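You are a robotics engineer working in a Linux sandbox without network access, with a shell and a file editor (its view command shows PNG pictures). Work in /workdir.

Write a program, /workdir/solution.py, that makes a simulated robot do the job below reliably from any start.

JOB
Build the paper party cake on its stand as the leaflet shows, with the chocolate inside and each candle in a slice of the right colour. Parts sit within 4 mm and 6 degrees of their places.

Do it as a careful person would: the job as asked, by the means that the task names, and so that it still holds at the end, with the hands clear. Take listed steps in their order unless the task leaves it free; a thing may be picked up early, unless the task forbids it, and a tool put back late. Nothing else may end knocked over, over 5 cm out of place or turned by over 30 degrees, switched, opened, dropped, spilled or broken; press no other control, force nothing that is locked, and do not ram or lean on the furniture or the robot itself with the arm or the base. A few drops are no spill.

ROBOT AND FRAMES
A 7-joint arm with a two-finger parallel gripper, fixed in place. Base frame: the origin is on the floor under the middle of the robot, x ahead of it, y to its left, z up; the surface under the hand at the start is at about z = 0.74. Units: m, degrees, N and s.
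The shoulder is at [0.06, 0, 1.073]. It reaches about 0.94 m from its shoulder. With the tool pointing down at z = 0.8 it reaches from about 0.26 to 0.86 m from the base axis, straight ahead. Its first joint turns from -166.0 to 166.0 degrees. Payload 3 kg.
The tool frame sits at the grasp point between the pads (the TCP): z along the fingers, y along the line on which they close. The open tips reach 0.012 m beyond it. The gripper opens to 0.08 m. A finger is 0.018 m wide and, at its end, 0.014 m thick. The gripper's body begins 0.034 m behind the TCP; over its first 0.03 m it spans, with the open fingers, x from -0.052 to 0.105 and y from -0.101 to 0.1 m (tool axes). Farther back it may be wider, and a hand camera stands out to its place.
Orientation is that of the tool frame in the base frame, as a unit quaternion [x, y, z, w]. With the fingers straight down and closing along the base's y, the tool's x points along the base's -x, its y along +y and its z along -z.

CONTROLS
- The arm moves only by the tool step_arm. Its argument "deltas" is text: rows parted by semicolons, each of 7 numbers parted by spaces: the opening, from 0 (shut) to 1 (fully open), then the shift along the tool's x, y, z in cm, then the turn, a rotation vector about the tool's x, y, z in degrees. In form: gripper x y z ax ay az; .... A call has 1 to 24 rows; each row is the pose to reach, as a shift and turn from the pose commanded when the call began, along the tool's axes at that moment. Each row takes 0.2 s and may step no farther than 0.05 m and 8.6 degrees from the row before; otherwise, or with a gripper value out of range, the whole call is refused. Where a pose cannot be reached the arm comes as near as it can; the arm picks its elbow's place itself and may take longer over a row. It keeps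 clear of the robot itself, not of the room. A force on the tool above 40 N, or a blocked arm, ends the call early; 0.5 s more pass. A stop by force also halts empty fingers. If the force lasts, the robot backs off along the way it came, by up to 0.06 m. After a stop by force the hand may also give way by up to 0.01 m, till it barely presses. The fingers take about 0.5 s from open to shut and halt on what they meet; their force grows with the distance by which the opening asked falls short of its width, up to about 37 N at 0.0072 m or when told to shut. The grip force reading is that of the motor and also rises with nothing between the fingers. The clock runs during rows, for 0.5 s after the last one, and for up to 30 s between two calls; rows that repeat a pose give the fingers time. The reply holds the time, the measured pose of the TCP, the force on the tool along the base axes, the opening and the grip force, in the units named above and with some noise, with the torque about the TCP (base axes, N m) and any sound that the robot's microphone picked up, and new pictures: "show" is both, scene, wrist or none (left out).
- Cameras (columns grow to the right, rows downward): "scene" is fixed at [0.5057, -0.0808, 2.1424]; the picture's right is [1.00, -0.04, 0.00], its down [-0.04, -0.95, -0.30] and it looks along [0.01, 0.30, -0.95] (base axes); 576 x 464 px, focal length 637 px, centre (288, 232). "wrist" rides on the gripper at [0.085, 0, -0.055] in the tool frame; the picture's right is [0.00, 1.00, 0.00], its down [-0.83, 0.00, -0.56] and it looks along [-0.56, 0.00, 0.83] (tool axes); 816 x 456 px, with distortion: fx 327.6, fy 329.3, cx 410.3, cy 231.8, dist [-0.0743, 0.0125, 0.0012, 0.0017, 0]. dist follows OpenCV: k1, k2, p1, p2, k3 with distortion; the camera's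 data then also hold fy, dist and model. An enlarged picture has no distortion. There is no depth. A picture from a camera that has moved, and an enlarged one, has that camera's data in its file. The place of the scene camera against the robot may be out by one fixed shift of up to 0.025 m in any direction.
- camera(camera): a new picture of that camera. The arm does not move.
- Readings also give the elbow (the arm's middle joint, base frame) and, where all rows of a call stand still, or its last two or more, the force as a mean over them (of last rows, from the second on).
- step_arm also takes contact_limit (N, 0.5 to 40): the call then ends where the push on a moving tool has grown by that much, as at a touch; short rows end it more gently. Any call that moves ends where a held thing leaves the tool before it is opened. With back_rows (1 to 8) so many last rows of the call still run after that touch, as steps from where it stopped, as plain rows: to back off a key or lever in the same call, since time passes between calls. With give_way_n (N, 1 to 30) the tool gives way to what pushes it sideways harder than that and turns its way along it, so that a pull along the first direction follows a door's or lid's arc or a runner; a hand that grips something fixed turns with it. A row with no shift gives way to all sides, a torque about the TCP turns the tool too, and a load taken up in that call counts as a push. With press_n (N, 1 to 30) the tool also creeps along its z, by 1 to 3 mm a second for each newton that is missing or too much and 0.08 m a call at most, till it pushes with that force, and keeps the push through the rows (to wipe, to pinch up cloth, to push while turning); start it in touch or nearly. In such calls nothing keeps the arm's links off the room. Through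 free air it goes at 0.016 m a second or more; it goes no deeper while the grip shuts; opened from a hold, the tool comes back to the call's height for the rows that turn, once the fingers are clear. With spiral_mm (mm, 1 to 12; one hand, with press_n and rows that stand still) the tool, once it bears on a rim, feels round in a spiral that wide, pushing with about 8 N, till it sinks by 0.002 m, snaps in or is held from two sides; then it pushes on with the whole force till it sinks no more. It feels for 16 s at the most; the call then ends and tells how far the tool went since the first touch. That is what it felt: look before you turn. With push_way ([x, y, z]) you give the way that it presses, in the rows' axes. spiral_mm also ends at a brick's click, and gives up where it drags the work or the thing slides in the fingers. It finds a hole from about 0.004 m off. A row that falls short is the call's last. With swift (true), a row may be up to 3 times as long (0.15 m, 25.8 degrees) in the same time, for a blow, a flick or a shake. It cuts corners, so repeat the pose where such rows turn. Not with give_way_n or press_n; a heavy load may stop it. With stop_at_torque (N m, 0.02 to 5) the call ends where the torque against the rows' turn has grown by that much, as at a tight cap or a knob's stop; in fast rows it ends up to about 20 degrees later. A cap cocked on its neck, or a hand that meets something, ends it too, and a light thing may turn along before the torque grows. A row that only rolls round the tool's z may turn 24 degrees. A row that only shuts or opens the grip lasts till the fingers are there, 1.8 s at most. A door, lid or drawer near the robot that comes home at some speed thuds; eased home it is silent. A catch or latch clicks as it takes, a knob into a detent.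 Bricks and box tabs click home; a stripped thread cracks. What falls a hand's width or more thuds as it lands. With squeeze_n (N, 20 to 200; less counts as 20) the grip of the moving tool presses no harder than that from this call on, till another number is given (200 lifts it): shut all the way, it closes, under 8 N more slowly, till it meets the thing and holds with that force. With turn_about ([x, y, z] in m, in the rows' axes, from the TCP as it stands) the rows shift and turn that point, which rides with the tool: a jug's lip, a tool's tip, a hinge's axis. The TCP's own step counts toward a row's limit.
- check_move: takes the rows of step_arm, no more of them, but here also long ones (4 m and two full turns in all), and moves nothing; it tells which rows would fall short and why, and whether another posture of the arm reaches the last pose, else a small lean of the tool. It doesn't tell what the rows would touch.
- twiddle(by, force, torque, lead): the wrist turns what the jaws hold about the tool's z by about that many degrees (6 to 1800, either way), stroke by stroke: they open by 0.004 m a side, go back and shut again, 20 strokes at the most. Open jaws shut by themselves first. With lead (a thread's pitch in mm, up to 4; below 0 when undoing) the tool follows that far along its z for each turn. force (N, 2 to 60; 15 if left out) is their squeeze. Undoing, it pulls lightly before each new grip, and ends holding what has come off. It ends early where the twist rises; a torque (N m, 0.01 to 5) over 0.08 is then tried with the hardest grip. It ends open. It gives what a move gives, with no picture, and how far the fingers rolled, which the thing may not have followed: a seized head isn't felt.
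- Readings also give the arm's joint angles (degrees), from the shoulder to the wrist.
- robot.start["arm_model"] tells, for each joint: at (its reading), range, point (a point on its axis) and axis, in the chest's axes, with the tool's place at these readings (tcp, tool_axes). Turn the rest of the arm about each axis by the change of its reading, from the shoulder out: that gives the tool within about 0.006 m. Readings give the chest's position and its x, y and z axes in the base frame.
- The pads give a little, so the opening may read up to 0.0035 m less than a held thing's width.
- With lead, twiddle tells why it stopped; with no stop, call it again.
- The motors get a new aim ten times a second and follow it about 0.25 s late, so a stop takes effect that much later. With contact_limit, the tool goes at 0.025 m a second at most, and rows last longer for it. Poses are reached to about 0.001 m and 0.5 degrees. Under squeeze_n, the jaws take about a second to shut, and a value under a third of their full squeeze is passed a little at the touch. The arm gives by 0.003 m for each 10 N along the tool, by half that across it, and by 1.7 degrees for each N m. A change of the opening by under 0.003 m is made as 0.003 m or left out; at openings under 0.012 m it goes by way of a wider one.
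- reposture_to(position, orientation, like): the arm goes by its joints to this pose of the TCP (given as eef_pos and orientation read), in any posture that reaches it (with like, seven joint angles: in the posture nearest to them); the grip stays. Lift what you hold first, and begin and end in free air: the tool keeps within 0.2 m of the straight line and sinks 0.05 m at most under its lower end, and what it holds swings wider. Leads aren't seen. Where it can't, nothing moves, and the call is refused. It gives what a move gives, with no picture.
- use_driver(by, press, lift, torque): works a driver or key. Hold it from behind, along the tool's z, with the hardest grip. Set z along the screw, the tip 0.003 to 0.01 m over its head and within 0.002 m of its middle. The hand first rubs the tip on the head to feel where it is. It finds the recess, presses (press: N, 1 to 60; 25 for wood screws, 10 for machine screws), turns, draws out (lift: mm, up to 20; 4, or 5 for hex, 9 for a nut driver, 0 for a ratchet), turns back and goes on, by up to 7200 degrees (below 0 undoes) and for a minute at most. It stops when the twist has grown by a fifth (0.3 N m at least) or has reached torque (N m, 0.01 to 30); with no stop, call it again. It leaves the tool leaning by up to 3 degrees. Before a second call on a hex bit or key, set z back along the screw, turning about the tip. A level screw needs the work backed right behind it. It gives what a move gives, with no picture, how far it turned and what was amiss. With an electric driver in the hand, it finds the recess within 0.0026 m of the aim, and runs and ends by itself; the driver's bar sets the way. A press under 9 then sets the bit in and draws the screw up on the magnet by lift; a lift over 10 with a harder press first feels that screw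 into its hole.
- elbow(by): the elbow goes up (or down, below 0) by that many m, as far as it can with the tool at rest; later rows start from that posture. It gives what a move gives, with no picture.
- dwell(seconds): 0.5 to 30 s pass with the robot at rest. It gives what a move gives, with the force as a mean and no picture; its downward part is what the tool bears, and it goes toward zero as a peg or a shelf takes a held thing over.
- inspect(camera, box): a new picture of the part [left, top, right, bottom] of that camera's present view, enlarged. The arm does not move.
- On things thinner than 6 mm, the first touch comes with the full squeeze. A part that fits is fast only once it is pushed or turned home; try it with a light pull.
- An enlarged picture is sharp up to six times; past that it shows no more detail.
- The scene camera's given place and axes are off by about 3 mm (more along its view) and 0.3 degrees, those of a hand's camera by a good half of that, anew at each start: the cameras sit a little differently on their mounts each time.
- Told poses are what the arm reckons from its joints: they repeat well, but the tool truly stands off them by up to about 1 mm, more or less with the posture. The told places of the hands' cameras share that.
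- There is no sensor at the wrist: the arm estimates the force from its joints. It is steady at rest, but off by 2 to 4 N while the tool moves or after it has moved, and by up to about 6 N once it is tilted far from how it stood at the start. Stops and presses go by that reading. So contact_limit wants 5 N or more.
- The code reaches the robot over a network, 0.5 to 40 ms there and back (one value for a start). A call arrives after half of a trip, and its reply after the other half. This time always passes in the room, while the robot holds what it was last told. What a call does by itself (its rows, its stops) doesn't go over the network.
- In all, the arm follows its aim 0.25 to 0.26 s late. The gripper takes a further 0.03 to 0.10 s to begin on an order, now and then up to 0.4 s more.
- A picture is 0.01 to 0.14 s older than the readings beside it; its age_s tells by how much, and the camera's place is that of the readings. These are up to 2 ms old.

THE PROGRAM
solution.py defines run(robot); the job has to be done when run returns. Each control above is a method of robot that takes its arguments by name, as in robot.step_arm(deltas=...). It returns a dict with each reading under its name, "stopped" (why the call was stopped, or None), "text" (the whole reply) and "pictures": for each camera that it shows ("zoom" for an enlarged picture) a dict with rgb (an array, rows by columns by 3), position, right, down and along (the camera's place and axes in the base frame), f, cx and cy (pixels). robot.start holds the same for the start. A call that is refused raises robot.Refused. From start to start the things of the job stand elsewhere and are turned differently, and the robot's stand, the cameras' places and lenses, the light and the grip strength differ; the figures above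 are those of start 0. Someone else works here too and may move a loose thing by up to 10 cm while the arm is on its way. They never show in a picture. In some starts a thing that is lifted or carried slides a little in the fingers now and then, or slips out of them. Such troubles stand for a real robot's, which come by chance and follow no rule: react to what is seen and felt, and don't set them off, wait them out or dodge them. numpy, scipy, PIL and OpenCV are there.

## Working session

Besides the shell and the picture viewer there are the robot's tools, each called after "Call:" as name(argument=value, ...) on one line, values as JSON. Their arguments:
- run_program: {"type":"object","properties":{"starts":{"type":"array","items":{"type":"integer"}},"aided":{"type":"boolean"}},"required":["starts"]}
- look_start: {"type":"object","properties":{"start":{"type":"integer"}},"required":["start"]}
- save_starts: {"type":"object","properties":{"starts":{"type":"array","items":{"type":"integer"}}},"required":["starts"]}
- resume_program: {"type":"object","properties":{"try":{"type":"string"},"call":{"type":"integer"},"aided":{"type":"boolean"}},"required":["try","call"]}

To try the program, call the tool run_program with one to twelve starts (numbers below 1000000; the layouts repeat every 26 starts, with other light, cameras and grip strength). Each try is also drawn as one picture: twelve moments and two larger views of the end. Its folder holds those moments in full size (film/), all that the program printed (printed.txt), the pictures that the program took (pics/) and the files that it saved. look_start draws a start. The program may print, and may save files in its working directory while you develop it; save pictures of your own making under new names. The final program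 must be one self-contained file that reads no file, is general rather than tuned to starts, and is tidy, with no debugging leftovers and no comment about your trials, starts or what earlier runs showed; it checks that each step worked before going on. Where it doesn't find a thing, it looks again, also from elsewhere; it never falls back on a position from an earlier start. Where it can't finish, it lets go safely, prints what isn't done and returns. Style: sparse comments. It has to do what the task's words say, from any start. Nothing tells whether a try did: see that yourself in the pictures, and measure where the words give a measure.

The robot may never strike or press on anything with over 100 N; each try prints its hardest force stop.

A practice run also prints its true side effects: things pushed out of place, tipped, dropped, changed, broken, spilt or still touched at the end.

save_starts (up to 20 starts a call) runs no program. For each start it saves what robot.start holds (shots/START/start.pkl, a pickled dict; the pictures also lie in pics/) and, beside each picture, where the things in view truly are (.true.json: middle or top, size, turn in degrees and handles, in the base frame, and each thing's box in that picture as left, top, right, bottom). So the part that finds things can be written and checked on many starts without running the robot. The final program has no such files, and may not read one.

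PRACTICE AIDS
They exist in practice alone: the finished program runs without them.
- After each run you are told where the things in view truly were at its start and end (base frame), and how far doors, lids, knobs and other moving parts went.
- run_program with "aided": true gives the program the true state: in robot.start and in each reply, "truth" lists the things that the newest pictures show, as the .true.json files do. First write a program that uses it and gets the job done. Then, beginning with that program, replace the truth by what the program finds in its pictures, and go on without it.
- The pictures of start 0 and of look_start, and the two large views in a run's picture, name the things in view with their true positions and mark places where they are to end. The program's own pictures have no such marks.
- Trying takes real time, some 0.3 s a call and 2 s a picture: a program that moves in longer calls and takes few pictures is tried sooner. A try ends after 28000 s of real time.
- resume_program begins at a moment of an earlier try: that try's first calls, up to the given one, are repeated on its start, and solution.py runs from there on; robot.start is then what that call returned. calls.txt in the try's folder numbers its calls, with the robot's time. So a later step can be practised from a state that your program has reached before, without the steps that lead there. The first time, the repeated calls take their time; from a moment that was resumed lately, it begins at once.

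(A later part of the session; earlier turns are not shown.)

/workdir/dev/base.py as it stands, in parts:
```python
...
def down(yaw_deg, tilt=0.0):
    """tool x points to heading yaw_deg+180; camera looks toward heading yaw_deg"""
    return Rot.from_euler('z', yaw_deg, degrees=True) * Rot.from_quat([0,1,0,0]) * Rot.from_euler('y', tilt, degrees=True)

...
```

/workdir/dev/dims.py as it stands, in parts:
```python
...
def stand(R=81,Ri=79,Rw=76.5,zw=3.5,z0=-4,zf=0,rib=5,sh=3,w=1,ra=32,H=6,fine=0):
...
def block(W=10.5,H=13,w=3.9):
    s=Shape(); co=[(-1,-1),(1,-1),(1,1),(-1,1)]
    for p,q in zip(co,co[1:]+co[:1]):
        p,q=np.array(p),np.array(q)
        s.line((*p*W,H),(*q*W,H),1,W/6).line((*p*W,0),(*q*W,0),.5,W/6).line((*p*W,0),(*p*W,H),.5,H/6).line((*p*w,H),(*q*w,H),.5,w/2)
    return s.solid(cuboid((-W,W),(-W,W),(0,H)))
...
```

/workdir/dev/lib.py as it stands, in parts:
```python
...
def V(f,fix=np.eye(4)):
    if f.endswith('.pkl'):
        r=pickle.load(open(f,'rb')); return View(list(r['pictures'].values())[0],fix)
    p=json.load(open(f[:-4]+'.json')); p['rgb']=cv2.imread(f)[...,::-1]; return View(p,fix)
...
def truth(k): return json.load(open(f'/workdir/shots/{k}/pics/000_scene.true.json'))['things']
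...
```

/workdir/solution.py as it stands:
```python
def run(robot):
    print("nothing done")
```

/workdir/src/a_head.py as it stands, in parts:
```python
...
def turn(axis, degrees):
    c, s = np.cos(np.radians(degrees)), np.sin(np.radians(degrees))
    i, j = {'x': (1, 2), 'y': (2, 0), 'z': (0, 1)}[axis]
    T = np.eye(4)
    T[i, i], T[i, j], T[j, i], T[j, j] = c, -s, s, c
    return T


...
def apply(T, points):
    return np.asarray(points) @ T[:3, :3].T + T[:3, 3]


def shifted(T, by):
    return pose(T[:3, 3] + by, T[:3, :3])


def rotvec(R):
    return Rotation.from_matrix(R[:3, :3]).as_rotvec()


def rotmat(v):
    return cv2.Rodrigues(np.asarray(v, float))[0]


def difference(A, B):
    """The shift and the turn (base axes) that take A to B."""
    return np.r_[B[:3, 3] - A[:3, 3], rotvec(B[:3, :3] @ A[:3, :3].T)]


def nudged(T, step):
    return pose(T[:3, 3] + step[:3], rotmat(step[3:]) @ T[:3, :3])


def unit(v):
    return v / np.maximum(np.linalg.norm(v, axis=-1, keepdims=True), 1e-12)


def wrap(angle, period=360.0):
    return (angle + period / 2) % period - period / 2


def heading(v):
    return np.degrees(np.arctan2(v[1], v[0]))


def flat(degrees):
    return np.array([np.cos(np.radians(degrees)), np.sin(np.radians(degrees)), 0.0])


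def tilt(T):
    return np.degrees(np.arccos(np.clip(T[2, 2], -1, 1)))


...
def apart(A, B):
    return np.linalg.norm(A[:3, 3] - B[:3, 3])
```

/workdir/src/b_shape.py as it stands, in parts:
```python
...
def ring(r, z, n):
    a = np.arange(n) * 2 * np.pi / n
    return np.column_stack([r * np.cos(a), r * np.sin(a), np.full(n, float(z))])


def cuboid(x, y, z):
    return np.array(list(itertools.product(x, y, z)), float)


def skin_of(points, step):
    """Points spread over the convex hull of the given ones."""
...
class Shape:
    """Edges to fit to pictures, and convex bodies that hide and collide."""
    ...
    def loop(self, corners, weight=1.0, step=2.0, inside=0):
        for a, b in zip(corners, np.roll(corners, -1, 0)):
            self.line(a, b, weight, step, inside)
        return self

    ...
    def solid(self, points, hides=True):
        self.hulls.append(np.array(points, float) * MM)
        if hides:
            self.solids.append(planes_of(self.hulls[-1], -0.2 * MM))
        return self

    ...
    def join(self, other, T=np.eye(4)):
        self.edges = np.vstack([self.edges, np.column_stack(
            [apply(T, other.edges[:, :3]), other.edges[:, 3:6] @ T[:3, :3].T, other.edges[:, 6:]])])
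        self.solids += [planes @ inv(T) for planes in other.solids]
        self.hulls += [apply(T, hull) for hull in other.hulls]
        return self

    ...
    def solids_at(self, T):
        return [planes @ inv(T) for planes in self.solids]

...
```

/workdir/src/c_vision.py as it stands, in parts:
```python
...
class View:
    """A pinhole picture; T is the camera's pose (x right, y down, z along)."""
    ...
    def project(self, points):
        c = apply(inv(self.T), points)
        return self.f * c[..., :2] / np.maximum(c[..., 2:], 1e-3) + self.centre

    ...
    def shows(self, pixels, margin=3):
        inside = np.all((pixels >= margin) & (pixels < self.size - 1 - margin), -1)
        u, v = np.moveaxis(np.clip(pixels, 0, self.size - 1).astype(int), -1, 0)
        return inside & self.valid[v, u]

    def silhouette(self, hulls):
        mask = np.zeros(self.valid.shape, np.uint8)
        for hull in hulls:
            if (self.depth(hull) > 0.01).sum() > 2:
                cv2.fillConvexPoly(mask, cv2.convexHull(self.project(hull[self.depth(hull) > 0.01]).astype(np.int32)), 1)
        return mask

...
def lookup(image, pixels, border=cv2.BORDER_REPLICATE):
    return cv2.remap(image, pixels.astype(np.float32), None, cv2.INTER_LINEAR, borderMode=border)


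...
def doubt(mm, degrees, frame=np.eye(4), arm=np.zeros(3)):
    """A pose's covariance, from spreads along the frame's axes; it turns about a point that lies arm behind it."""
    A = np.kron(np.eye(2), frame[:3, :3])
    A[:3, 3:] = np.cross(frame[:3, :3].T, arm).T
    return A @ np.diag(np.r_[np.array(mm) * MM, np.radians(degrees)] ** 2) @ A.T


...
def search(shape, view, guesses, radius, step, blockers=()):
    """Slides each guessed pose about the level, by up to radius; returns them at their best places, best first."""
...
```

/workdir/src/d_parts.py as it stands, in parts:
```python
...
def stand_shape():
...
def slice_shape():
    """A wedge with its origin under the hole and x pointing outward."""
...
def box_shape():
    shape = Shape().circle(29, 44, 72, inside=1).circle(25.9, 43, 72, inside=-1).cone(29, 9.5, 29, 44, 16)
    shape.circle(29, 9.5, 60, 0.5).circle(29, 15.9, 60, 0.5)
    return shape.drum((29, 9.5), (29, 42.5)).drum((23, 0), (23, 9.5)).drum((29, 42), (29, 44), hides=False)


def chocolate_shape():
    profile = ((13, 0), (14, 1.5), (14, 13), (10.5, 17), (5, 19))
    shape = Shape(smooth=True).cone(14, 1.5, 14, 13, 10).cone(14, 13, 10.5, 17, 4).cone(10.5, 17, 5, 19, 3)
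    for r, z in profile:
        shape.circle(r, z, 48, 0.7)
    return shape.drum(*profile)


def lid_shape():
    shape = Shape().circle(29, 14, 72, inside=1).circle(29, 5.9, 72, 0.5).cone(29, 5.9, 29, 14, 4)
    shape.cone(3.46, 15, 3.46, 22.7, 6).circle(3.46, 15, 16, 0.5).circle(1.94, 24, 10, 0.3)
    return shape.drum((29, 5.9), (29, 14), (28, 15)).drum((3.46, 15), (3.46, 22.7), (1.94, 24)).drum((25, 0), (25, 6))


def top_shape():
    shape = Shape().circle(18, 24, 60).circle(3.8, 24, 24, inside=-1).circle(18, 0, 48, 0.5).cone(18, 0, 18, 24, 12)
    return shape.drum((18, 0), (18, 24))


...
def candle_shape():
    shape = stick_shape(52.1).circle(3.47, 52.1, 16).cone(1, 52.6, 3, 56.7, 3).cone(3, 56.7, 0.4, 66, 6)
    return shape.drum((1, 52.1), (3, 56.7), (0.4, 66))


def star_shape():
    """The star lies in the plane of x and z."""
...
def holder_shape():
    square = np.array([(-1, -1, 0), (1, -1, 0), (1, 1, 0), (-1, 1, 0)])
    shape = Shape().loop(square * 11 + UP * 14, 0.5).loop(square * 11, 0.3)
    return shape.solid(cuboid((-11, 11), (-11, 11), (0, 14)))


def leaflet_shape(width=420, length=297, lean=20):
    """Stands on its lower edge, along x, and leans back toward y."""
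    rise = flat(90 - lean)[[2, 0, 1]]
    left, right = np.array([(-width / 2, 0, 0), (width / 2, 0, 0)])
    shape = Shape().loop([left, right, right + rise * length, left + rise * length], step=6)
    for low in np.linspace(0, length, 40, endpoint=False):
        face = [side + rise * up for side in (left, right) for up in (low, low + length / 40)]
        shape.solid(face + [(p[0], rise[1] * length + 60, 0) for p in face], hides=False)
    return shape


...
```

View /tmp/m0.png

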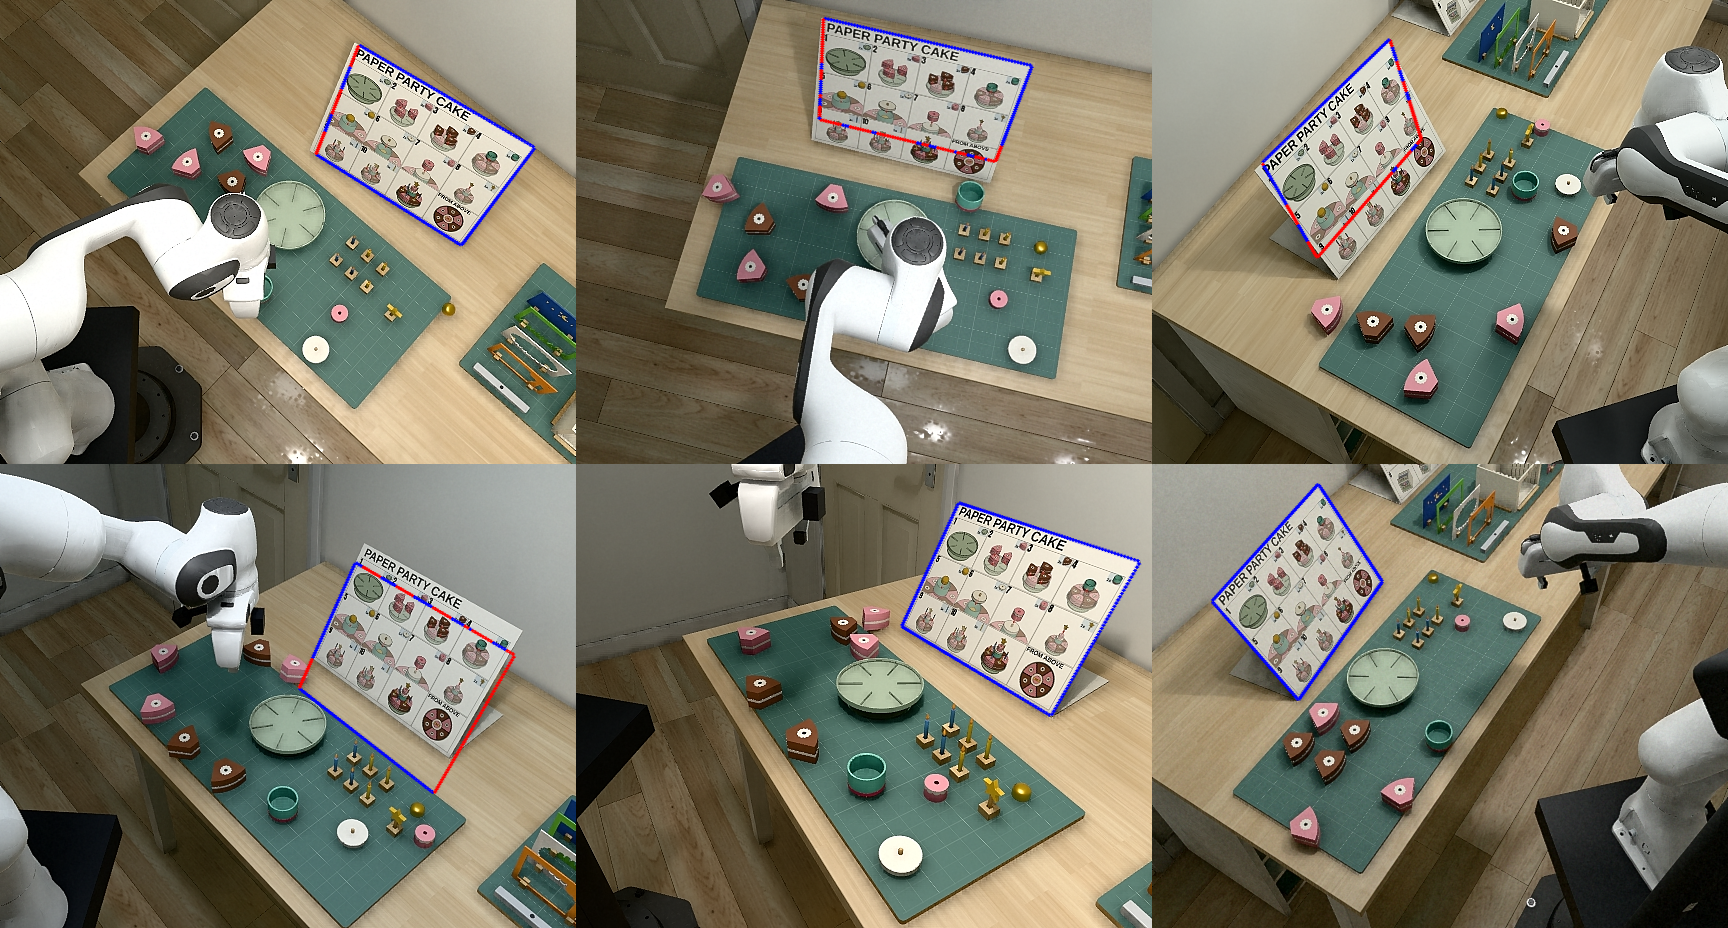

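```bash
cd /workdir && python3 - <<'E'
s=open('src/d_parts.py').read()
a=s.index('def leaflet_shape'); 
s=s[:a]+'''def leaflet_shape():
    """An A3 board with its lower edge along x, leaning back toward y."""
    rise = flat(60)[[2, 0, 1]]
    left, right = np.array([(-210, 0, 8), (210, 0, 8)])
    shape = Shape().loop([left, right, right + rise * 297, left + rise * 297], step=6, inside=1)
    for low in range(0, 297, 9):
        face = [side + rise * up for side in (left, right) for up in (low, low + 9)]
        shape.solid(face + [(p[0], 170, 0) for p in face], hides=False)
    return shape


class Kind:
    """period: the turn after which it looks the same (0 if round)
    grips: middle (x, y), heading of the closing line, width
    tips: heights of the fingertips over its foot, the best first
    entry, rim: how far over its seat it first meets the cake, and how high the cake then stands round it
    """

    def __init__(self, name, shape, period=0, grips=(), tips=(), entry=0, rim=0, housed=None):
        self.name, self.shape, self.period, self.grips, self.tips = name, shape, period, grips, tips
        self.entry, self.rim, self.housed = entry * MM, rim * MM, housed
        self.height = shape.corners[:, 2].max()
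        self.skin = np.vstack([skin_of(hull, 6 * MM) for hull in shape.hulls]) if grips else None


STAND = Kind('stand', stand_shape(), 60)
HOLDER = Kind('holder', holder_shape(), 90)
LEAFLET = Kind('leaflet', leaflet_shape(), 360)
MAT = Kind('mat', Shape().solid(cuboid((-390, 390), (-215, 115), (-9, 0)), hides=False), 360)
OTHER_WORK = Kind('other work', Shape().solid(cuboid((490, 700), (-20, 400), (-9, 120)), hides=False), 360)
SLICE = Kind('slice', slice_shape(), 360, [(-3.75, 0, 0, 51.5), (-3.3, -9.1, 120, 63.3), (-3.3, 9.1, 60, 63.3)],
             (20, 28), 38, 6)
BOX = Kind('round tier box', box_shape(), 0, [(0, 0, 0, 58)], (24, 34), 10, 10)
CHOCOLATE = Kind('chocolate', chocolate_shape(), 0, [(0, 0, 0, 28)], (6, 9), 31, 31)
LID = Kind('lid', lid_shape(), 0, [(0, 0, 0, 58)], (7.5, 10.5), 5.9, 5.9)
TOP = Kind('top tier', top_shape(), 0, [(0, 0, 0, 36)], (7, 14), 9, 0)
STAR = Kind('star', star_shape(), 180, [(0, 0, 90, 7.2)], (41,), 14, 14, star_shape().join(HOLDER.shape))
CANDLE = Kind('candle', candle_shape(), 0, [(0, 0, 0, 7)], (32, 40), 14, 14, candle_shape().join(HOLDER.shape))

STEPS = ((SLICE, 'pink', 3), (SLICE, 'brown', 3), (BOX, 'teal', 1), (CHOCOLATE, 'gold', 1), (LID, 'white', 1),
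         (TOP, 'pink', 1), (STAR, 'gold', 1), (CANDLE, 'blue', 3), (CANDLE, 'gold', 3))
BAYS = dict(pink=(270, 30, 150), brown=(90, 210, 330))
CANDLE_GOES_IN = dict(blue='pink', gold='brown')
STACK = {BOX: (STAND, 28), CHOCOLATE: (BOX, 13), LID: (BOX, 38.1), TOP: (LID, 15), STAR: (TOP, 10)}
PLATE = 36 * MM  # the stand's floor over the mat
MAT_THICKNESS = 9 * MM
TABLE_HEIGHT = 0.74

# ranges of hue, saturation and value, and the size of a patch (mm)
COLOURS = dict(pink=((-35, 12), (0.2, 0.62), (0.3, 9), 36), brown=((5, 32), (0.45, 1), (0.08, 0.68), 50),
               teal=((140, 185), (0.36, 1), (0.42, 9), 50), gold=((36, 66), (0.62, 1), (0.2, 9), 14),
               white=((-60, 300), (0, 0.2), (0.7, 9), 50), blue=((190, 235), (0.4, 1), (0.12, 9), 14),
               pale=((62, 175), (0.04, 0.24), (0.6, 9), 150), mat=((130, 195), (0.14, 0.6), (0.12, 0.7), 0))
STAND_TINT = np.array([0.96, 1.07, 0.97])
MAT_VALUE = 0.45


def colour_masks(view, gains=1.0):
    """For each named colour, where the picture shows it; the mat sets the brightness."""
    rgb = cv2.GaussianBlur(view.rgb, (0, 0), 0.7) * gains / 255
    h, s, v = np.moveaxis(cv2.cvtColor(rgb.astype(np.float32), cv2.COLOR_RGB2HSV), 2, 0)
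    h = (h + 60) % 360 - 60
    mat = (h > 130) & (h < 195) & (s > 0.14) & (v > 0.15) & view.valid
    v = v * (MAT_VALUE / np.median(v[mat]) if mat.mean() > 0.02 else 1)
    return {name: np.all([view.valid] + [(c >= low) & (c <= high) for c, (low, high) in zip((h, s, v), ranges[:3])], 0)
            for name, ranges in COLOURS.items()}


def spots(view, mask, frame, reach, size, least):
    """Places on the frame's level, within reach (x, y), where the mask covers a patch of that size; best first."""
    x, y = (np.arange(-r, r, 2 * MM) for r in reach)
    grid = apply(frame, np.stack([*np.meshgrid(x, y), np.zeros((len(y), len(x)))], -1))
    cover = lookup(mask.astype(np.float32), view.project(grid), cv2.BORDER_CONSTANT)
    cover = cv2.GaussianBlur(cover, (0, 0), size / 7)
    peaks = (cover > least) & (cover == ndimage.maximum_filter(cover, int(size / 2) | 1))
    return list(grid[peaks][np.argsort(-cover[peaks])])


'''
open('src/d_parts.py','w').write(s)
E
cat > src/e_arm.py <<'E'
# ---------------------------------------------------------------- hand and arm

DOWN = pose(R=np.diag([-1.0, 1.0, -1.0]))  # fingers down, camera looking along x
WIDEST = 80 * MM
SQUEEZE = 20
TOUCH = 6
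MOST_CALLS = 2500

FINGER = Shape().solid(cuboid((-9, 9), (0, 14), (-6, 12))).solid(
    [*cuboid((-9, 9), (2, 15), [-6]), *cuboid((-11, 11), (10, 26), (-24, -34))])
PALM = Shape().solid([*cuboid((-20, 20), (-98, 98), [-34]), *cuboid((-27, 27), (-102, 102), [-55]),
                      *cuboid((-33, 33), (-103, 103), [-100])]).solid(cuboid((-53, -20), (-15, 15), (-84, -41)))
FINGER_SKIN = np.vstack([skin_of(hull, step * MM) for hull, step in zip(FINGER.hulls, (3.5, 6))])
BODY_SKIN = np.vstack([skin_of(hull, 9 * MM) for hull in PALM.hulls] + [
    skin_of(cuboid(*sides), step) * MM for *sides, step in (
        ((70, 106), (-16, 16), (-82, -43), 9), ((30, 75), (-12, 12), (-105, -65), 12),
        ((-52, 52), (-90, 90), (-165, -100), 30), ((-55, 55), (-55, 55), (-290, -165), 40))])
WRIST_SKIN = skin_of(cuboid((-150, -30), (-80, 80), (-265, -150)), 18) * MM  # x points away from the forearm


class Setback(Exception):
    """A step went wrong and can be tried again."""


class Stuck(Exception):
    """The job can't go on."""


def jaws(opening):
    return [turn('z', side) @ pose((0, opening / 2, 0)) for side in (0, 180)]


def finger_skin(opening):
    return np.vstack([apply(jaw, FINGER_SKIN) for jaw in jaws(opening)])


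class Arm:
    def __init__(self, robot):
        self.robot, self.state, self.calls = robot, robot.start, 0
        self.aim, self.grip = self.pose, 1.0
        self.lens = robot.start['pictures']['wrist']
        self.mount, self.fix = inv(self.pose) @ View(self.lens).told, np.eye(4)
        model = robot.start['arm_model']
        _, shoulder, _, elbow, wrist, _, _ = np.array(model['point'])
        self.shoulder = shoulder + robot.start['chest position']
        self.upper, self.fore = np.linalg.norm(elbow - shoulder), np.linalg.norm(wrist - elbow)
        self.kink = np.arccos(unit(wrist - elbow) @ model['axis'][4])
        self.length = (model['tcp'] - wrist) @ model['axis'][6]
        self.offset = np.sqrt(((model['tcp'] - wrist) ** 2).sum() - self.length ** 2)
        self.twist_middle, self.twist_span = np.mean(model['range'][6]), np.ptp(model['range'][6]) / 2

    @property
    def pose(self):
        return pose(self.state['eef_pos'], Rotation.from_quat(self.state['orientation']).as_matrix())

    @property
    def opening(self):
        return self.state['opening']

    def call(self, name, **arguments):
        self.calls += 1
        if self.calls > MOST_CALLS:
            raise Stuck('too many attempts')
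        reply = getattr(self.robot, name)(**arguments)
        if 'eef_pos' in reply:
            self.state = reply
        return reply

    def posture(self, poses):
        """With the elbow up: the reach to spare (m), the wrist's bend, and its twist from the middle of its range."""
        z = poses[:, :3, 2]
        hub = poses[:, :3, 3] - self.length * z - self.shoulder
        forearm = unit(hub * (1, 1, 0)) - 0.4 * UP
        for _ in range(4):
            side = unit(forearm - z * (forearm * z).sum(1, keepdims=True))
            wrist = hub - self.offset * side
            far = np.linalg.norm(wrist, axis=1, keepdims=True)
            fold = np.arccos(np.clip((self.fore ** 2 + far ** 2 - self.upper ** 2) / (2 * self.fore * far), -1, 1))
            slope = np.arcsin(wrist[:, 2:] / far) - fold - self.kink
            forearm = unit(wrist * (1, 1, 0)) * np.cos(slope) + UP * np.sin(slope)
        twist = heading([-(side * poses[:, :3, 0]).sum(1), (side * poses[:, :3, 1]).sum(1)])
        bend = np.degrees(np.arccos(np.clip((forearm * z).sum(1), -1, 1)))
        return self.upper + self.fore - far[:, 0], bend, wrap(twist - self.twist_middle)

    def strain(self, poses, slack=0.0):
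        """A cost for each pose, infinite where the arm can't take it."""
        spare, bend, twist = self.posture(poses)
        play = self.twist_span - np.abs(twist)
        cost = np.clip(1 - spare / 0.025, 0, 1) * 3 + np.clip(1 - bend / 35, 0, 1) * 4 + np.clip(1 - play / 45, 0, 1) * 3
        able = (spare > 0.004 - 0.002 * slack) & (spare < 0.44) & (bend > 12 - 4 * slack) & (play > 16 - 8 * slack)
        return np.where(able, cost, np.inf)

    def unfold(self, T):
        """Place, lean and heading, the last counted the way that the wrist can turn."""
        axis = np.cross(-UP, T[:3, 2])
        lean = unit(axis) * np.arctan2(np.linalg.norm(axis), -T[2, 2])
        facing = heading(-rotmat(-lean) @ T[:3, 0])
        near = heading(T[:3, 3] - self.shoulder) - self.twist_middle - self.posture(T[None])[2][0]
        return np.r_[T[:3, 3], lean, np.radians(near + wrap(facing - near))]

    def between(self, A, B, step=0.03):
        a, b = self.unfold(A), self.unfold(B)
        turned = np.degrees(np.linalg.norm(b[3:6] - a[3:6]) + abs(b[6] - a[6]))
        n = int(max(apart(A, B) / step, turned / 7)) + 1
        return [pose(c[:3], rotmat(c[3:6])) @ turn('z', np.degrees(c[6])) @ DOWN for c in np.linspace(a, b, n + 1)[1:]]

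    def follow(self, path, **options):
        """Runs through the poses; returns why it was stopped, if it was."""
        for first in range(0, len(path), 20):
            part = path[first:first + 20]
            rows = [(self.grip, *(100 * T[:3, 3]), *np.degrees(rotvec(T))) for T in inv(self.aim) @ np.array(part)]
            deltas = ';'.join(' '.join(f'{value:.4f}' for value in row) for row in rows)
            stopped = self.call('step_arm', deltas=deltas, squeeze_n=SQUEEZE, **options)['stopped']
            if stopped or apart(part[-1], self.pose) > 5 * MM:
                self.aim = self.pose
                return stopped or 'fell short'
            self.aim = nudged(part[-1], 0.4 * difference(part[-1], self.pose))
        return None

    def move(self, T, step=0.02, **options):
        return self.follow(self.between(self.aim, T, step) + [T], **options)

    def open_to(self, width):
        self.grip = float(np.clip(width / WIDEST, 0, 1))
        self.follow([self.aim] * 2)

    def raise_elbow(self):
        across = np.cross(UP, unit((self.pose[:3, 3] - self.length * self.pose[:3, 2] - self.shoulder) * (1, 1, 0)))
        if abs((self.state['elbow'] - self.shoulder) @ across) > 0.06:
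            self.call('elbow', by=0.2)
            self.aim = self.pose

    def look(self, points=None):
        """A picture of the hand's camera, enlarged about the points if any are given."""
        size = np.array(self.lens['rgb'].shape[1::-1])
        share = 1.0
        if points is not None:
            c = apply(inv(self.pose @ self.mount @ self.fix), points)
            xy = np.clip(c[:, :2] / np.maximum(c[:, 2:], 0.02), -1.5, 1.5)
            xy = xy * np.polyval([*self.lens['dist'][1::-1], 1], (xy ** 2).sum(1, keepdims=True))
            pixels = np.clip(xy * (self.lens['f'], self.lens['fy']) + (self.lens['cx'], self.lens['cy']), 0, size)
            share = max((np.ptp(pixels, axis=0) / size).max() + 0.04, 1 / 6)
        if share < 0.9:
            half = share * size / 2
            middle = np.clip((pixels.min(0) + pixels.max(0)) / 2, half, size - half)
            box = [int(value) for value in (*(middle - half), *(middle + half))]
            view = View(self.call('inspect', camera='wrist', box=box)['pictures']['zoom'], self.fix)
        else:
            view = View(self.call('camera', camera='wrist')['pictures']['wrist'], self.fix)
        view.tool = view.told @ inv(self.mount)
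        solids = PALM.solids_at(view.tool) + [s for jaw in jaws(self.opening) for s in FINGER.solids_at(view.tool @ jaw)]
        view.hand = [planes - (0, 0, 0, 1.2 * MM) for planes in solids]
        return view

    def facing(self, point, distance, bearing, slope):
        """The tool's pose from which the camera looks at the point, down by slope degrees."""
        T = turn('z', bearing) @ DOWN @ turn('y', slope - np.degrees(np.arcsin(self.mount[2, 2])))
        camera = T @ self.mount
        return shifted(T, point - camera[:3, 2] * distance - camera[:3, 3])


class Relief:
    """The heights of all that stands on the table, widened by a tight, a fair and a wide margin."""
    TIGHT, FAIR, WIDE = range(3)
    CORNER = np.array([-0.7, -0.45, 0.0])

    def __init__(self, mat, hulls):
        self.frame = shifted(inv(mat), -self.CORNER)
        heights = np.full((1000, 1400), -MAT_THICKNESS, np.float32)
        for hull in sorted((apply(self.frame, hull) for hull in hulls), key=lambda hull: hull[:, 2].max()):
            outline = cv2.convexHull((hull[:, :2] / MM * 16).astype(np.int32))
            cv2.fillConvexPoly(heights, outline, float(hull[:, 2].max()), shift=4)
        self.maps = []
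        for size in (3, 7, 11):
            heights = cv2.dilate(heights, cv2.getStructuringElement(cv2.MORPH_ELLIPSE, (size, size)))
            self.maps.append(heights)

    def room(self, poses, points):
        """For each margin and pose, the least height of the points over the relief."""
        M = (self.frame @ poses).astype(np.float32)
        x, y, z = np.moveaxis(M[:, :3, :3] @ points.T.astype(np.float32) + M[:, :3, 3:], 1, 0)
        cells = np.clip(y / MM + 0.5, 0, 999).astype(int) * 1400 + np.clip(x / MM + 0.5, 0, 1399).astype(int)
        return np.array([(z - heights.take(cells)).min(1) for heights in self.maps])


E
cat > src/f_table.py <<'E'
# ---------------------------------------------------------------- what is where

BORNE_OUT = 0.6


class Thing:
    def __init__(self, kind, colour='', T=None):
        self.kind, self.colour, self.T = kind, colour, T
        self.seat = None  # its place in the cake, once it is there

    def __str__(self):
        return f'{self.colour} {self.kind.name}'.replace('gold candle', 'yellow candle')

    @property
    def hulls(self):
        return [apply(self.T, hull) for hull in self.kind.shape.hulls]

    @property
    def corners(self):
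        return apply(self.T, self.kind.shape.corners)

    @property
    def solids(self):
        return self.kind.shape.solids_at(self.T)


class Table:
    """Finds the things, keeps their places, and moves the hand among them."""

    def __init__(self, arm):
        self.arm = arm
        self.stand, self.mat, self.leaflet = Thing(STAND), Thing(MAT), Thing(LEAFLET)
        self.fixtures = [self.stand, self.mat, self.leaflet]
        self.parts = [Thing(kind, colour) for kind, colour, count in STEPS for _ in range(count)]
        self.held = self.in_hand = None
        self.gains = 1.0

    def things(self, but=()):
        return [thing for thing in self.fixtures + self.parts
                if thing.T is not None and thing is not self.held and thing not in but]

    def blockers(self, *but):
        return [planes for thing in self.things(but) for planes in thing.solids]

    def relief(self, *but):
        return Relief(self.mat.T, [hull for thing in self.things(but) for hull in thing.hulls])

    def missing(self):
        return [part for part in self.parts if part.T is None]

    # -- moving about

    def body_room(self, relief, poses):
        twists = self.arm.posture(poses)[2] + self.arm.twist_middle
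        wrists = poses @ np.array([turn('z', 180 - twist) for twist in twists])
        return np.minimum(relief.room(poses, BODY_SKIN), relief.room(wrists, WRIST_SKIN))

    def awkwardness(self, relief, poses, opening):
        """A cost for standing in each pose, infinite where the hand would touch something or can't get."""
        cost = self.arm.strain(poses)
        able = np.isfinite(cost)
        if able.any():
            tips = relief.room(poses[able], finger_skin(opening)) < 0.8 * MM
            body = self.body_room(relief, poses[able])
            cost[able] += np.where(tips[Relief.TIGHT] | (body[Relief.FAIR] < 3 * MM), np.inf,
                                   4 * tips[Relief.FAIR] + tips[Relief.WIDE] + 3 * (body[Relief.WIDE] < 8 * MM))
        return cost

    def route(self, relief, goal):
        """Straight up, across as low as is safe, and straight down."""
        start = self.arm.aim
        load = finger_skin(max(self.arm.opening, self.arm.grip * WIDEST))
        if self.held:
            load = np.vstack([load, apply(self.in_hand, self.held.kind.skin)])
        lowest = min(apply(T, load)[:, 2].min() - T[2, 3] for T in (start, goal))
        least = max(min(start[2, 3], goal[2, 3]), self.mat.T[2, 3] + 0.052 - lowest)
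        hub = pose(apply(self.mat.T, (0, -0.14, 0))) @ turn('z', heading(self.mat.T[:3, 1])) @ DOWN
        for corners in ([start, goal], [start, hub, goal]):
            for height in least + np.r_[0:0.06:0.01, 0.06:0.32:0.02]:
                tops = [shifted(T, UP * max(height - T[2, 3], 0)) for T in corners]
                across = tops[:1] + [T for A, B in zip(tops, tops[1:]) for T in self.arm.between(A, B)]
                checked = np.array([T for A, B in zip(across, across[1:]) for T in self.arm.between(A, B, 0.012)] + tops)
                if (np.isfinite(self.arm.strain(checked, slack=1)).all()
                        and relief.room(checked, load)[Relief.WIDE].min() > 7 * MM
                        and self.body_room(relief, checked)[Relief.WIDE].min() > 8 * MM):
                    return self.arm.between(start, tops[0], 0.02) + across + tops[-1:] + self.arm.between(
                        tops[-1], goal, 0.02) + [goal]
        return None

    def run_path(self, path):
        stopped = self.arm.follow(path)
        if stopped:
            raise Setback(f'the move was stopped: {stopped}')
        self.arm.raise_elbow()

    def travel(self, goal):
        path = self.route(self.relief(), goal)
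        if path is None:
            raise Setback('no clear way')
        self.run_path(path)

    def view_from_near(self, point, distance, aside=0, slope=65):
        """Takes the camera where it sees the point, as nearly as it can from the asked side and slope."""
        outward = heading(point - self.arm.shoulder)
        options = np.array(list(itertools.product(range(-180, 180, 15), (0, -10, 10, -20), (1, 1.2, 1.5))))
        poses = np.array([self.arm.facing(point, distance * far, outward + aside + bearing, slope + steeper)
                          for bearing, steeper, far in options])
        relief = self.relief()
        cost = np.abs(options - (0, 0, 1)) @ (1 / 15, 1 / 6, 10) + self.awkwardness(relief, poses, WIDEST)
        for k in np.argsort(cost)[:12]:
            if np.isfinite(cost[k]) and (path := self.route(relief, poses[k])):
                self.run_path(path)
                return True
        return False

    # -- the fixed things

    def stand_spots(self, view):
        level = pose(self.arm.shoulder * (1, 1, 0) + UP * (TABLE_HEIGHT + MAT_THICKNESS + PLATE))
        found = spots(view, colour_masks(view)['pale'], level, (0.9, 0.9), COLOURS['pale'][3], 0.3)
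        return [spot for spot in found if 0.35 < np.linalg.norm(spot - level[:3, 3]) < 0.85][:3]

    def spot_stand(self, view, spot):
        guesses = search(STAND.shape, view, [pose(spot) @ turn('z', a) for a in range(0, 60, 4)], 0.045, 2.5 * MM)
        return max((fit(STAND.shape, view, T, doubt((4, 4, 6), (1, 1, 3)), reaches=(6, 4, 3, 2, 1.2, 0.7))
                    for T in guesses[:3]), key=lambda result: result[1])

    def find_stand(self):
        arm, pictures = self.arm, self.arm.robot.start['pictures']
        hints = [spot for name in ('wrist', 'scene') for spot in self.stand_spots(View(pictures[name]))]
        ahead = heading(arm.pose[:3, 3] - arm.shoulder)
        hints += [flat(ahead + a) * 0.65 + UP * TABLE_HEIGHT for a in (0, 40, -40, 80, -80)]
        for hint in hints:
            goal = arm.facing(hint, 0.42, heading(hint - arm.shoulder), 56)
            goal[2, 3] = max(goal[2, 3], TABLE_HEIGHT + 0.31)
            if not np.isfinite(arm.strain(goal[None])[0]):
                continue
            arm.raise_elbow()
            arm.move(goal, 0.03)
            view = arm.look()
            for spot in self.stand_spots(view):
                T, share = self.spot_stand(view, spot)
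                if share > BORNE_OUT:
                    self.stand.T = level(T)
                    return view
        raise Stuck('the stand was not found')

    def lay_out(self, view):
        """Takes the mat's turn and the light's tint from a picture of the stand."""
        floor = lookup(view.rgb, view.project(apply(self.stand.T, ring(20, 0, 40) * MM))[None])[0]
        tint = np.median(floor, axis=0)
        self.gains = STAND_TINT * tint.mean() / tint
        mask = colour_masks(view, self.gains)['mat'].astype(np.float32)
        (x0, y0, _), (x1, y1, _) = MAT.shape.corners.min(0), MAT.shape.corners.max(0)
        grid = cuboid(np.linspace(x0, x1, 40), np.linspace(y0, y1, 20), [-PLATE])
        self.stand.T = max((self.stand.T @ turn('z', a) for a in range(0, 360, 60)), key=lambda T: lookup(
            mask, view.project(apply(T, grid))[None], cv2.BORDER_CONSTANT).mean())
        self.mat.T = self.stand.T @ pose(-UP * PLATE)
        self.fixtures.append(Thing(OTHER_WORK, T=self.mat.T))

    def find_leaflet(self, view):
        behind = self.mat.T @ pose((0.05, 0.2, -MAT_THICKNESS))
        guesses = search(LEAFLET.shape, view, [behind @ turn('z', a) for a in range(-45, 46, 2)], 0.16, 4 * MM)
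        T, share = max((fit(LEAFLET.shape, view, T, doubt((10, 10, 2), (0.5, 0.2, 3)), reaches=(8, 5, 3, 2, 1))
                        for T in guesses[:5]), key=lambda result: result[1])
        if share > 0.5:
            self.leaflet.T = T
        else:
            self.fixtures += [Thing(LEAFLET, T=self.mat.T @ pose((x, 0.115, -MAT_THICKNESS))) for x in (-0.05, 0.2)]

    def calibrate(self):
        """Finds how the camera really sits on the hand, from views of the stand from all round."""
        rows, misses = [np.eye(12)[6:] / np.repeat((3 * MM, np.radians(0.3)), 3)[:, None]], [np.zeros(6)]
        scale = np.repeat((0.4 * MM, np.radians(0.12)), 3)
        for aside, slope in ((0, 50), (-50, 85), (-95, 60), (45, 55), (100, 85), (170, 70)):
            if not self.view_from_near(self.stand.T[:3, 3], 0.27, aside, slope):
                continue
            view = self.arm.look(self.stand.corners)
            T, share = self.spot_stand(view, self.stand.T[:3, 3])
            T = T @ turn('z', -60 * round(heading((inv(self.stand.T) @ T)[:2, 0]) / 60))
            if share > BORNE_OUT:
                T, _ = fit(STAND.shape, view, T, doubt((9, 9, 9), (3, 3, 3)), reaches=(1, 0.7, 0.5))
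                R = view.T[:3, :3]
                moves = np.block([[R, np.cross(R.T, T[:3, 3] - view.eye).T], [np.zeros((3, 3)), R]])
                rows.append(np.hstack([np.eye(6), -moves]) / scale[:, None])
                misses.append(difference(self.stand.T, T) / scale)
        if len(rows) < 4:
            raise Stuck('the stand was seen too seldom to set the camera by')
        rows.append(np.eye(12)[3:5] / np.radians(0.05))
        x = np.linalg.lstsq(np.vstack(rows), np.concatenate(misses + [np.zeros(2)]), rcond=None)[0]
        self.stand.T = level(nudged(self.stand.T, x[:6]))
        self.mat.T = self.stand.T @ pose(-UP * PLATE)
        self.arm.fix = nudged(np.eye(4), x[6:])

    # -- the loose parts

    def rests(self, kind, eye, spot):
        """Poses in which a part may stand on that line of sight: on the mat, on the table, or across the mat's edge."""
        frame = self.mat.T
        middle = eye + (spot - eye) * (frame[2, 3] + 0.6 * kind.height - eye[2]) / (spot[2] - eye[2])
        place = apply(inv(frame), middle)[:2]
        beyond = np.r_[place - MAT.shape.corners.max(0)[:2], MAT.shape.corners.min(0)[:2] - place]
        ways = [(np.eye(4), 0.0)] * int(beyond.max() < 0.02) + [(np.eye(4), -MAT_THICKNESS)] * int(beyond.max() > -0.01)
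        if not kind.housed:
            ways += [(turn('z', 90 * k) @ turn('y', lean), -MAT_THICKNESS)
                     for k in range(4) if abs(beyond[k]) < 0.045 for lean in (12, 24)]
        poses = []
        for lean, ground in ways:
            for yaw in range(0, kind.period, 10) if kind.period and not kind.housed else [0]:
                T = lean @ turn('z', yaw)
                foot = place - T[:2, 2] * 0.6 * kind.height
                poses.append(frame @ shifted(T, (*foot, ground - apply(T, kind.shape.corners)[:, 2].min())))
        return poses

    def locate(self, kind, view, spot):
        shape, blockers = kind.housed or kind.shape, self.blockers()
        near = [planes for thing in self.things() if np.linalg.norm(thing.T[:3, 3] - spot) < 0.15 for planes in thing.solids]
        guesses = search(shape, view, self.rests(kind, view.eye, spot), 0.03, 1.5 * MM, near)
        results = [fit(shape, view, T, doubt((3, 3, 3), (6, 6, 6)) if tilt(T) > 1 else doubt((3, 3, 1), (1.5, 1.5, 6)), blockers)
                   for T in guesses[:4]]
        return (*max(results, key=lambda result: result[1]), kind)

    def coverage(self, view, mask, kind, T):
        """How much of the part's outline the mask fills."""
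        inside = view.silhouette([apply(T, hull) for hull in kind.shape.hulls]) > 0
        return (mask & inside).sum() / max(inside.sum(), 1)

    def scan(self):
        """Looks closely at each patch of colour that might be a missing part."""
        wide = self.arm.look()
        masks = colour_masks(wide, self.gains)
        frame = self.mat.T @ pose((0, -0.02, 0.025))
        for colour in ('pink', 'brown', 'white', 'blue', 'gold', 'teal'):
            def unexplained():
                known = wide.silhouette([hull for thing in self.things([self.mat]) for hull in thing.hulls])
                return cv2.dilate(known, np.ones((5, 5), np.uint8)) == 0

            kinds = [kind for kind, shade, _ in STEPS if shade == colour]
            for spot in spots(wide, masks[colour] & unexplained(), frame, (0.5, 0.28), COLOURS[colour][3], 0.12)[:10]:
                wanted = [part for part in self.missing() if part.colour == colour]
                pixel = wide.project(spot[None])
                if (not wanted or unit(spot - wide.eye)[2] > -0.62 or not wide.shows(pixel, 25)[0]
                        or not lookup(unexplained().astype(np.uint8), pixel[None])[0, 0]):
                    continue
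                view = self.arm.look(spot + cuboid((-45, 45), (-45, 45), (-25, 35)) * MM)
                T, share, kind = max((self.locate(kind, view, spot) for kind in kinds), key=lambda result: result[1])
                wanted = [part for part in wanted if part.kind is kind]
                if wanted and share > BORNE_OUT and self.coverage(wide, masks[colour], kind, T) > 0.12:
                    wanted[0].T = T
                    if kind.housed and not any(t.kind is HOLDER and apart(t.T, T) < 0.02 for t in self.fixtures):
                        self.fixtures.append(Thing(HOLDER, T=level(T)))

    def survey(self, first=None):
        """Looks about, and again from other sides, until no part is missing."""
        points = [apply(self.mat.T, (x, -0.03, 0)) for x in (0.26, 0, -0.26)]
        if first is not None:
            points = [first] + sorted(points, key=lambda point: np.linalg.norm(point - first))
        for aside in (0, 60, -60):
            for point in points:
                if self.missing() and self.view_from_near(point, 0.34, aside, 65):
                    self.scan()

    def get_bearings(self):
        view = self.find_stand()
        self.lay_out(view)
        self.find_leaflet(view)
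        self.calibrate()
        self.survey()


E
cat > dev/survey_run.py <<'E'
import pickle,time
class Tap:
    """records every reply"""
    def __init__(s,robot): s.r=robot; s.start=robot.start; s.Refused=robot.Refused; s.log=[]
    def __getattr__(s,name):
        def f(**kw):
            r=getattr(s.r,name)(**kw); q=dict(r)
            if q.get('pictures'): q['pictures']={c:dict(p,rgb=cv2.imencode('.png',p['rgb'])[1]) for c,p in q['pictures'].items()}
            s.log.append((name,kw,q)); return r
        return f
def run(robot):
    global MOST_CALLS
    MOST_CALLS=150
    np.set_printoptions(precision=4,suppress=True,linewidth=200)
    tap=Tap(robot); t=time.process_time(); table=Table(Arm(tap))
    try:
        table.get_bearings()
        print('fix',table.arm.fix[:3,3]/MM,np.degrees(rotvec(table.arm.fix)),'stand',table.stand.T[:3,3],heading(table.stand.T[:3,0]),'gains',table.gains)
        print('leaflet',None if table.leaflet.T is None else (inv(table.mat.T)@table.leaflet.T)[:3,3])
        print('missing',[str(p) for p in table.missing()],'calls',table.arm.calls,'cpu',time.process_time()-t)
    finally:
        pickle.dump(dict(start=robot.start,log=tap.log),open('log.pkl','wb'))
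        pickle.dump(dict(fix=table.arm.fix,gains=table.gains,things=[(x.kind.name,x.colour,x.T) for x in table.fixtures+table.parts]),open('world.pkl','wb'))
E
cat > build.sh <<'E'
#!/bin/sh
cd /workdir; cat src/*.py "$@" > solution.py; python3 -m py_compile solution.py; rm -rf __pycache__; wc -l solution.py
E
chmod +x build.sh; cat > /tmp/t4.py <<'E'
import time; t=time.time()
exec(open('/workdir/dev/lib.py').read())
print('load',time.time()-t,len(FINGER_SKIN),len(BODY_SKIN),len(WRIST_SKIN))
class R: pass
for k in range(26):
    r=R(); r.start=start(k); arm=Arm(r); tb=Table(arm)
    c=np.array([t['centre'] for t in truth(k) if t['name']=='paper candle'])
    F=turn('z',0 if k==2 else -45); S=c.mean(0)-apply(F,[.190,.0275,0])
    t=time.time()
    sp=[[np.round((s-S)[:2]/MM).astype(int).tolist() for s in tb.stand_spots(View(r.start['pictures'][n]))] for n in ('wrist','scene')]
    po=arm.posture(arm.pose[None]); print(k,np.round([po[0][0],po[1][0],po[2][0]+arm.twist_middle],3),r.start['joint angles'][5:],sp,round(time.time()-t,2))
print(arm.upper,arm.fore,np.degrees(arm.kink),arm.length,arm.offset,arm.mount)
E
python3 /tmp/t4.py
```

```text
load 0.4690849781036377 247 1152 294
0 [ 0.336 53.821 30.47 ] [53.9, 30.1] [[[8, 5]], [[18, -9]]] 0.21
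1 [ 0.418 56.276 -8.646] [56.3, -8.0] [[[2, 2]], [[-10, 2]]] 0.16
2 [  0.321  49.817 101.407] [54.3, 81.9] [[[2, 0]], [[2, 12]]] 0.17
3 [ 0.311 51.673 41.66 ] [51.6, 41.7] [[[5, 2]], [[29, 30]]] 0.16
4 [ 0.277 56.113 48.302] [56.1, 48.3] [[[2, 3]], [[14, -1]]] 0.16
5 [ 0.379 64.47  18.26 ] [64.4, 18.6] [[[3, 3]], [[-7, -21]]] 0.16
6 [ 0.392 62.806  4.451] [62.8, 4.4] [[[1, 3]], [[-17, -15]]] 0.16
7 [ 0.248 57.371 54.725] [57.3, 54.7] [[[2, -1]], [[-20, 3]]] 0.16
8 [ 0.31  61.789 36.098] [61.7, 35.6] [[[2, -2]], [[8, -12]]] 0.16
9 [ 0.261 53.182 50.727] [53.2, 50.7] [[[3, 0]], [[-1, -26]]] 0.17
10 [ 0.309 59.427 68.333] [59.4, 68.3] [[[0, -1]], [[-12, -15]]] 0.17
11 [ 0.255 56.037 49.979] [56.1, 49.9] [[[4, 0]], [[16, 16]]] 0.16
12 [ 0.34  67.128 -7.946] [67.2, -7.0] [[[0, 1]], [[6, 13]]] 0.19
13 [ 0.357 59.841 71.159] [59.9, 70.6] [[[4, 2]], [[-6, 12]]] 0.17
14 [ 0.382 60.247 18.53 ] [60.2, 18.0] [[[2, -2]], [[-4, 16], [40, -644]]] 0.17
15 [ 0.361 66.086 69.214] [66.2, 69.1] [[[7, 3]], [[-11, -17]]] 0.16
16 [ 0.311 57.302 61.112] [57.3, 60.9] [[[-4, 1]], [[22, -1]]] 0.16
17 [ 0.283 59.117 31.821] [59.1, 31.7] [[[1, 2]], [[-11, 26]]] 0.16
18 [ 0.337 55.778 12.72 ] [55.8, 12.6] [[[6, -4]], [[20, 14]]] 0.18
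19 [ 0.37  58.149 11.524] [58.2, 11.2] [[[5, 9]], [[-13, -1]]] 0.16
20 [ 0.262 51.759 53.931] [51.7, 53.9] [[[-2, 1]], [[24, -1]]] 0.17
21 [ 0.372 50.667 78.262] [50.7, 77.7] [[[7, 5]], [[1, 19]]] 0.17
22 [ 0.3   60.316  9.004] [60.3, 8.9] [[[-1, 5]], [[5, 15]]] 0.16
23 [ 0.374 57.431 -4.766] [57.5, -4.5] [[[14, -9], [214, 91]], [[-22, 3]]] 0.16
24 [ 0.351 59.442 76.513] [59.4, 75.9] [[[7, 1]], [[9, 1]]] 0.2
25 [ 0.237 61.815 73.524] [61.9, 73.5] [[[3, 1]], [[-9, -11]]] 0.16
0.32656959442054617 0.39275778795588506 12.129945152665329 0.20690664 0.08806232068206245 [[-0.    -0.826 -0.563  0.085]
 [ 1.    -0.    -0.001 -0.   ]
 [ 0.    -0.563  0.826 -0.056]
 [ 0.     0.     0.     1.   ]]
```

```bash
cd /workdir && ./build.sh dev/survey_run.py
```

```text
1014 solution.py
```

Call:
run_program(starts=[0,2])

```text
start 0: the program ran to its end; ended at 47 s after 39 calls; force stops 0; side effects: none; picture: runs/010_start0/film.png
truly, at the start (base frame, m): cake slice box middle [0.452, 0.551, 0.768], turned -45.0 degrees; paper candle middle [0.658, 0.339, 0.782], turned -45.0 degrees; cake slice box middle [0.35, 0.352, 0.768], turned -25.0 degrees; paper candle middle [0.689, 0.308, 0.782], turned -45.0 degrees; cake slice box middle [0.186, 0.607, 0.768], turned 160.0 degrees; paper candle middle [0.651, 0.269, 0.782], turned -45.0 degrees; cake slice box middle [0.392, 0.491, 0.768], turned -45.0 degrees; paper candle middle [0.721, 0.276, 0.782], turned -45.0 degrees; cake slice box middle [0.287, 0.538, 0.768], turned -139.0 degrees; paper candle middle [0.619, 0.301, 0.782], turned -45.0 degrees; cake slice box middle [0.362, 0.612, 0.768], turned -79.0 degrees; paper candle middle [0.682, 0.237, 0.782], turned -45.0 degrees; round tier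 box middle [0.445, 0.238, 0.771], turned 75.0 degrees; foil-wrapped chocolate middle [0.862, 0.181, 0.754], turned 7.0 degrees; round tier lid middle [0.563, 0.103, 0.761], turned -33.0 degrees; small top tier middle [0.618, 0.178, 0.761], turned -128.0 degrees
truly, at the end (base frame, m): cake slice box middle [0.452, 0.551, 0.768], turned -45.0 degrees; paper candle middle [0.658, 0.339, 0.782], turned -45.0 degrees; cake slice box middle [0.35, 0.352, 0.768], turned -25.0 degrees; cake slice box middle [0.186, 0.607, 0.768], turned 160.0 degrees; cake slice box middle [0.392, 0.491, 0.768], turned -45.0 degrees; cake slice box middle [0.287, 0.538, 0.768], turned -139.0 degrees; paper candle middle [0.619, 0.301, 0.782], turned -45.0 degrees; cake slice box middle [0.362, 0.612, 0.768], turned -79.0 degrees; round tier box middle [0.445, 0.238, 0.771], turned 75.0 degrees; foil-wrapped chocolate middle [0.862, 0.181, 0.754], turned 7.0 degrees; round tier lid middle [0.563, 0.103, 0.761], turned -33.0 degrees; small top tier middle [0.618, 0.178, 0.761], turned -128.0 degrees; star topper middle [0.732, 0.173, 0.783], turned -45.0 degrees; cake stand middle [0.516, 0.403, 0.77], turned -45.0 degrees; cake project board middle [0.481, 0.368, 0.751], turned -45.0 degrees
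fix [-2.5187 -4.0457 -2.2169] [ 0.0058  0.1128 -0.2012] stand [0.5174 0.4027 0.7852] -44.651390466195465 gains [0.97   0.9838 1.0513]
leaflet [ 0.1222  0.1952 -0.0067]
missing [] calls 39 cpu 6.147020123

start 2: the program ran to its end; ended at 50 s after 40 calls; force stops 0; side effects: none; picture: runs/010_start2/film.png
truly, at the start (base frame, m): cake slice box middle [0.011, 0.718, 0.759], turned -150.0 degrees; paper candle middle [0.425, 0.605, 0.782], turned 0.0 degrees; cake slice box middle [0.04, 0.524, 0.768], turned 0.0 degrees; paper candle middle [0.47, 0.605, 0.782], turned 0.0 degrees; cake slice box middle [-0.059, 0.407, 0.768], turned -31.0 degrees; paper candle middle [0.47, 0.55, 0.782], turned 0.0 degrees; cake slice box middle [0.13, 0.524, 0.768], turned 0.0 degrees; paper candle middle [0.515, 0.605, 0.782], turned 0.0 degrees; cake slice box middle [0.062, 0.411, 0.768], turned -71.0 degrees; paper candle middle [0.425, 0.55, 0.782], turned 0.0 degrees; cake slice box middle [0.04, 0.609, 0.768], turned 0.0 degrees; paper candle middle [0.515, 0.55, 0.782], turned 0.0 degrees; round tier box middle [0.424, 0.396, 0.771], turned 117.0 degrees; foil-wrapped chocolate middle [0.614, 0.621, 0.758], turned -174.0 degrees; round tier lid middle [0.681, 0.454, 0.758], turned 20.0 degrees; small top tier middle [0.602, 0.377, 0.761], turned 142.0 degrees
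truly, at the end (base frame, m): cake slice box middle [0.011, 0.718, 0.759], turned -150.0 degrees; paper candle middle [0.425, 0.605, 0.782], turned 0.0 degrees; cake slice box middle [0.04, 0.524, 0.768], turned 0.0 degrees; paper candle middle [0.47, 0.605, 0.782], turned 0.0 degrees; cake slice box middle [-0.059, 0.407, 0.768], turned -31.0 degrees; paper candle middle [0.47, 0.55, 0.782], turned 0.0 degrees; cake slice box middle [0.13, 0.524, 0.768], turned 0.0 degrees; paper candle middle [0.515, 0.605, 0.782], turned 0.0 degrees; cake slice box middle [0.062, 0.411, 0.768], turned -71.0 degrees; paper candle middle [0.425, 0.55, 0.782], turned 0.0 degrees; cake slice box middle [0.04, 0.609, 0.768], turned 0.0 degrees; paper candle middle [0.515, 0.55, 0.782], turned 0.0 degrees; round tier box middle [0.424, 0.396, 0.771], turned 117.0 degrees; foil-wrapped chocolate middle [0.614, 0.621, 0.758], turned -174.0 degrees; round tier lid middle [0.681, 0.454, 0.758], turned 20.0 degrees; small top tier middle [0.602, 0.377, 0.761], turned 142.0 degrees
fix [-0.8084  0.6476  1.425 ] [-0.0292  0.1649 -0.3558] stand [0.2804 0.5508 0.7858] 0.2653756501772616 gains [0.9524 0.9996 1.0525]
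leaflet [ 0.0091  0.2013 -0.0065]
missing [] calls 40 cpu 6.442982424
```

```bash
ls /workdir/runs
```

```text
003_start0
004_start0
005_start9
006_start17
007_start0
008_start0
009_start0
010_start0
010_start2
```

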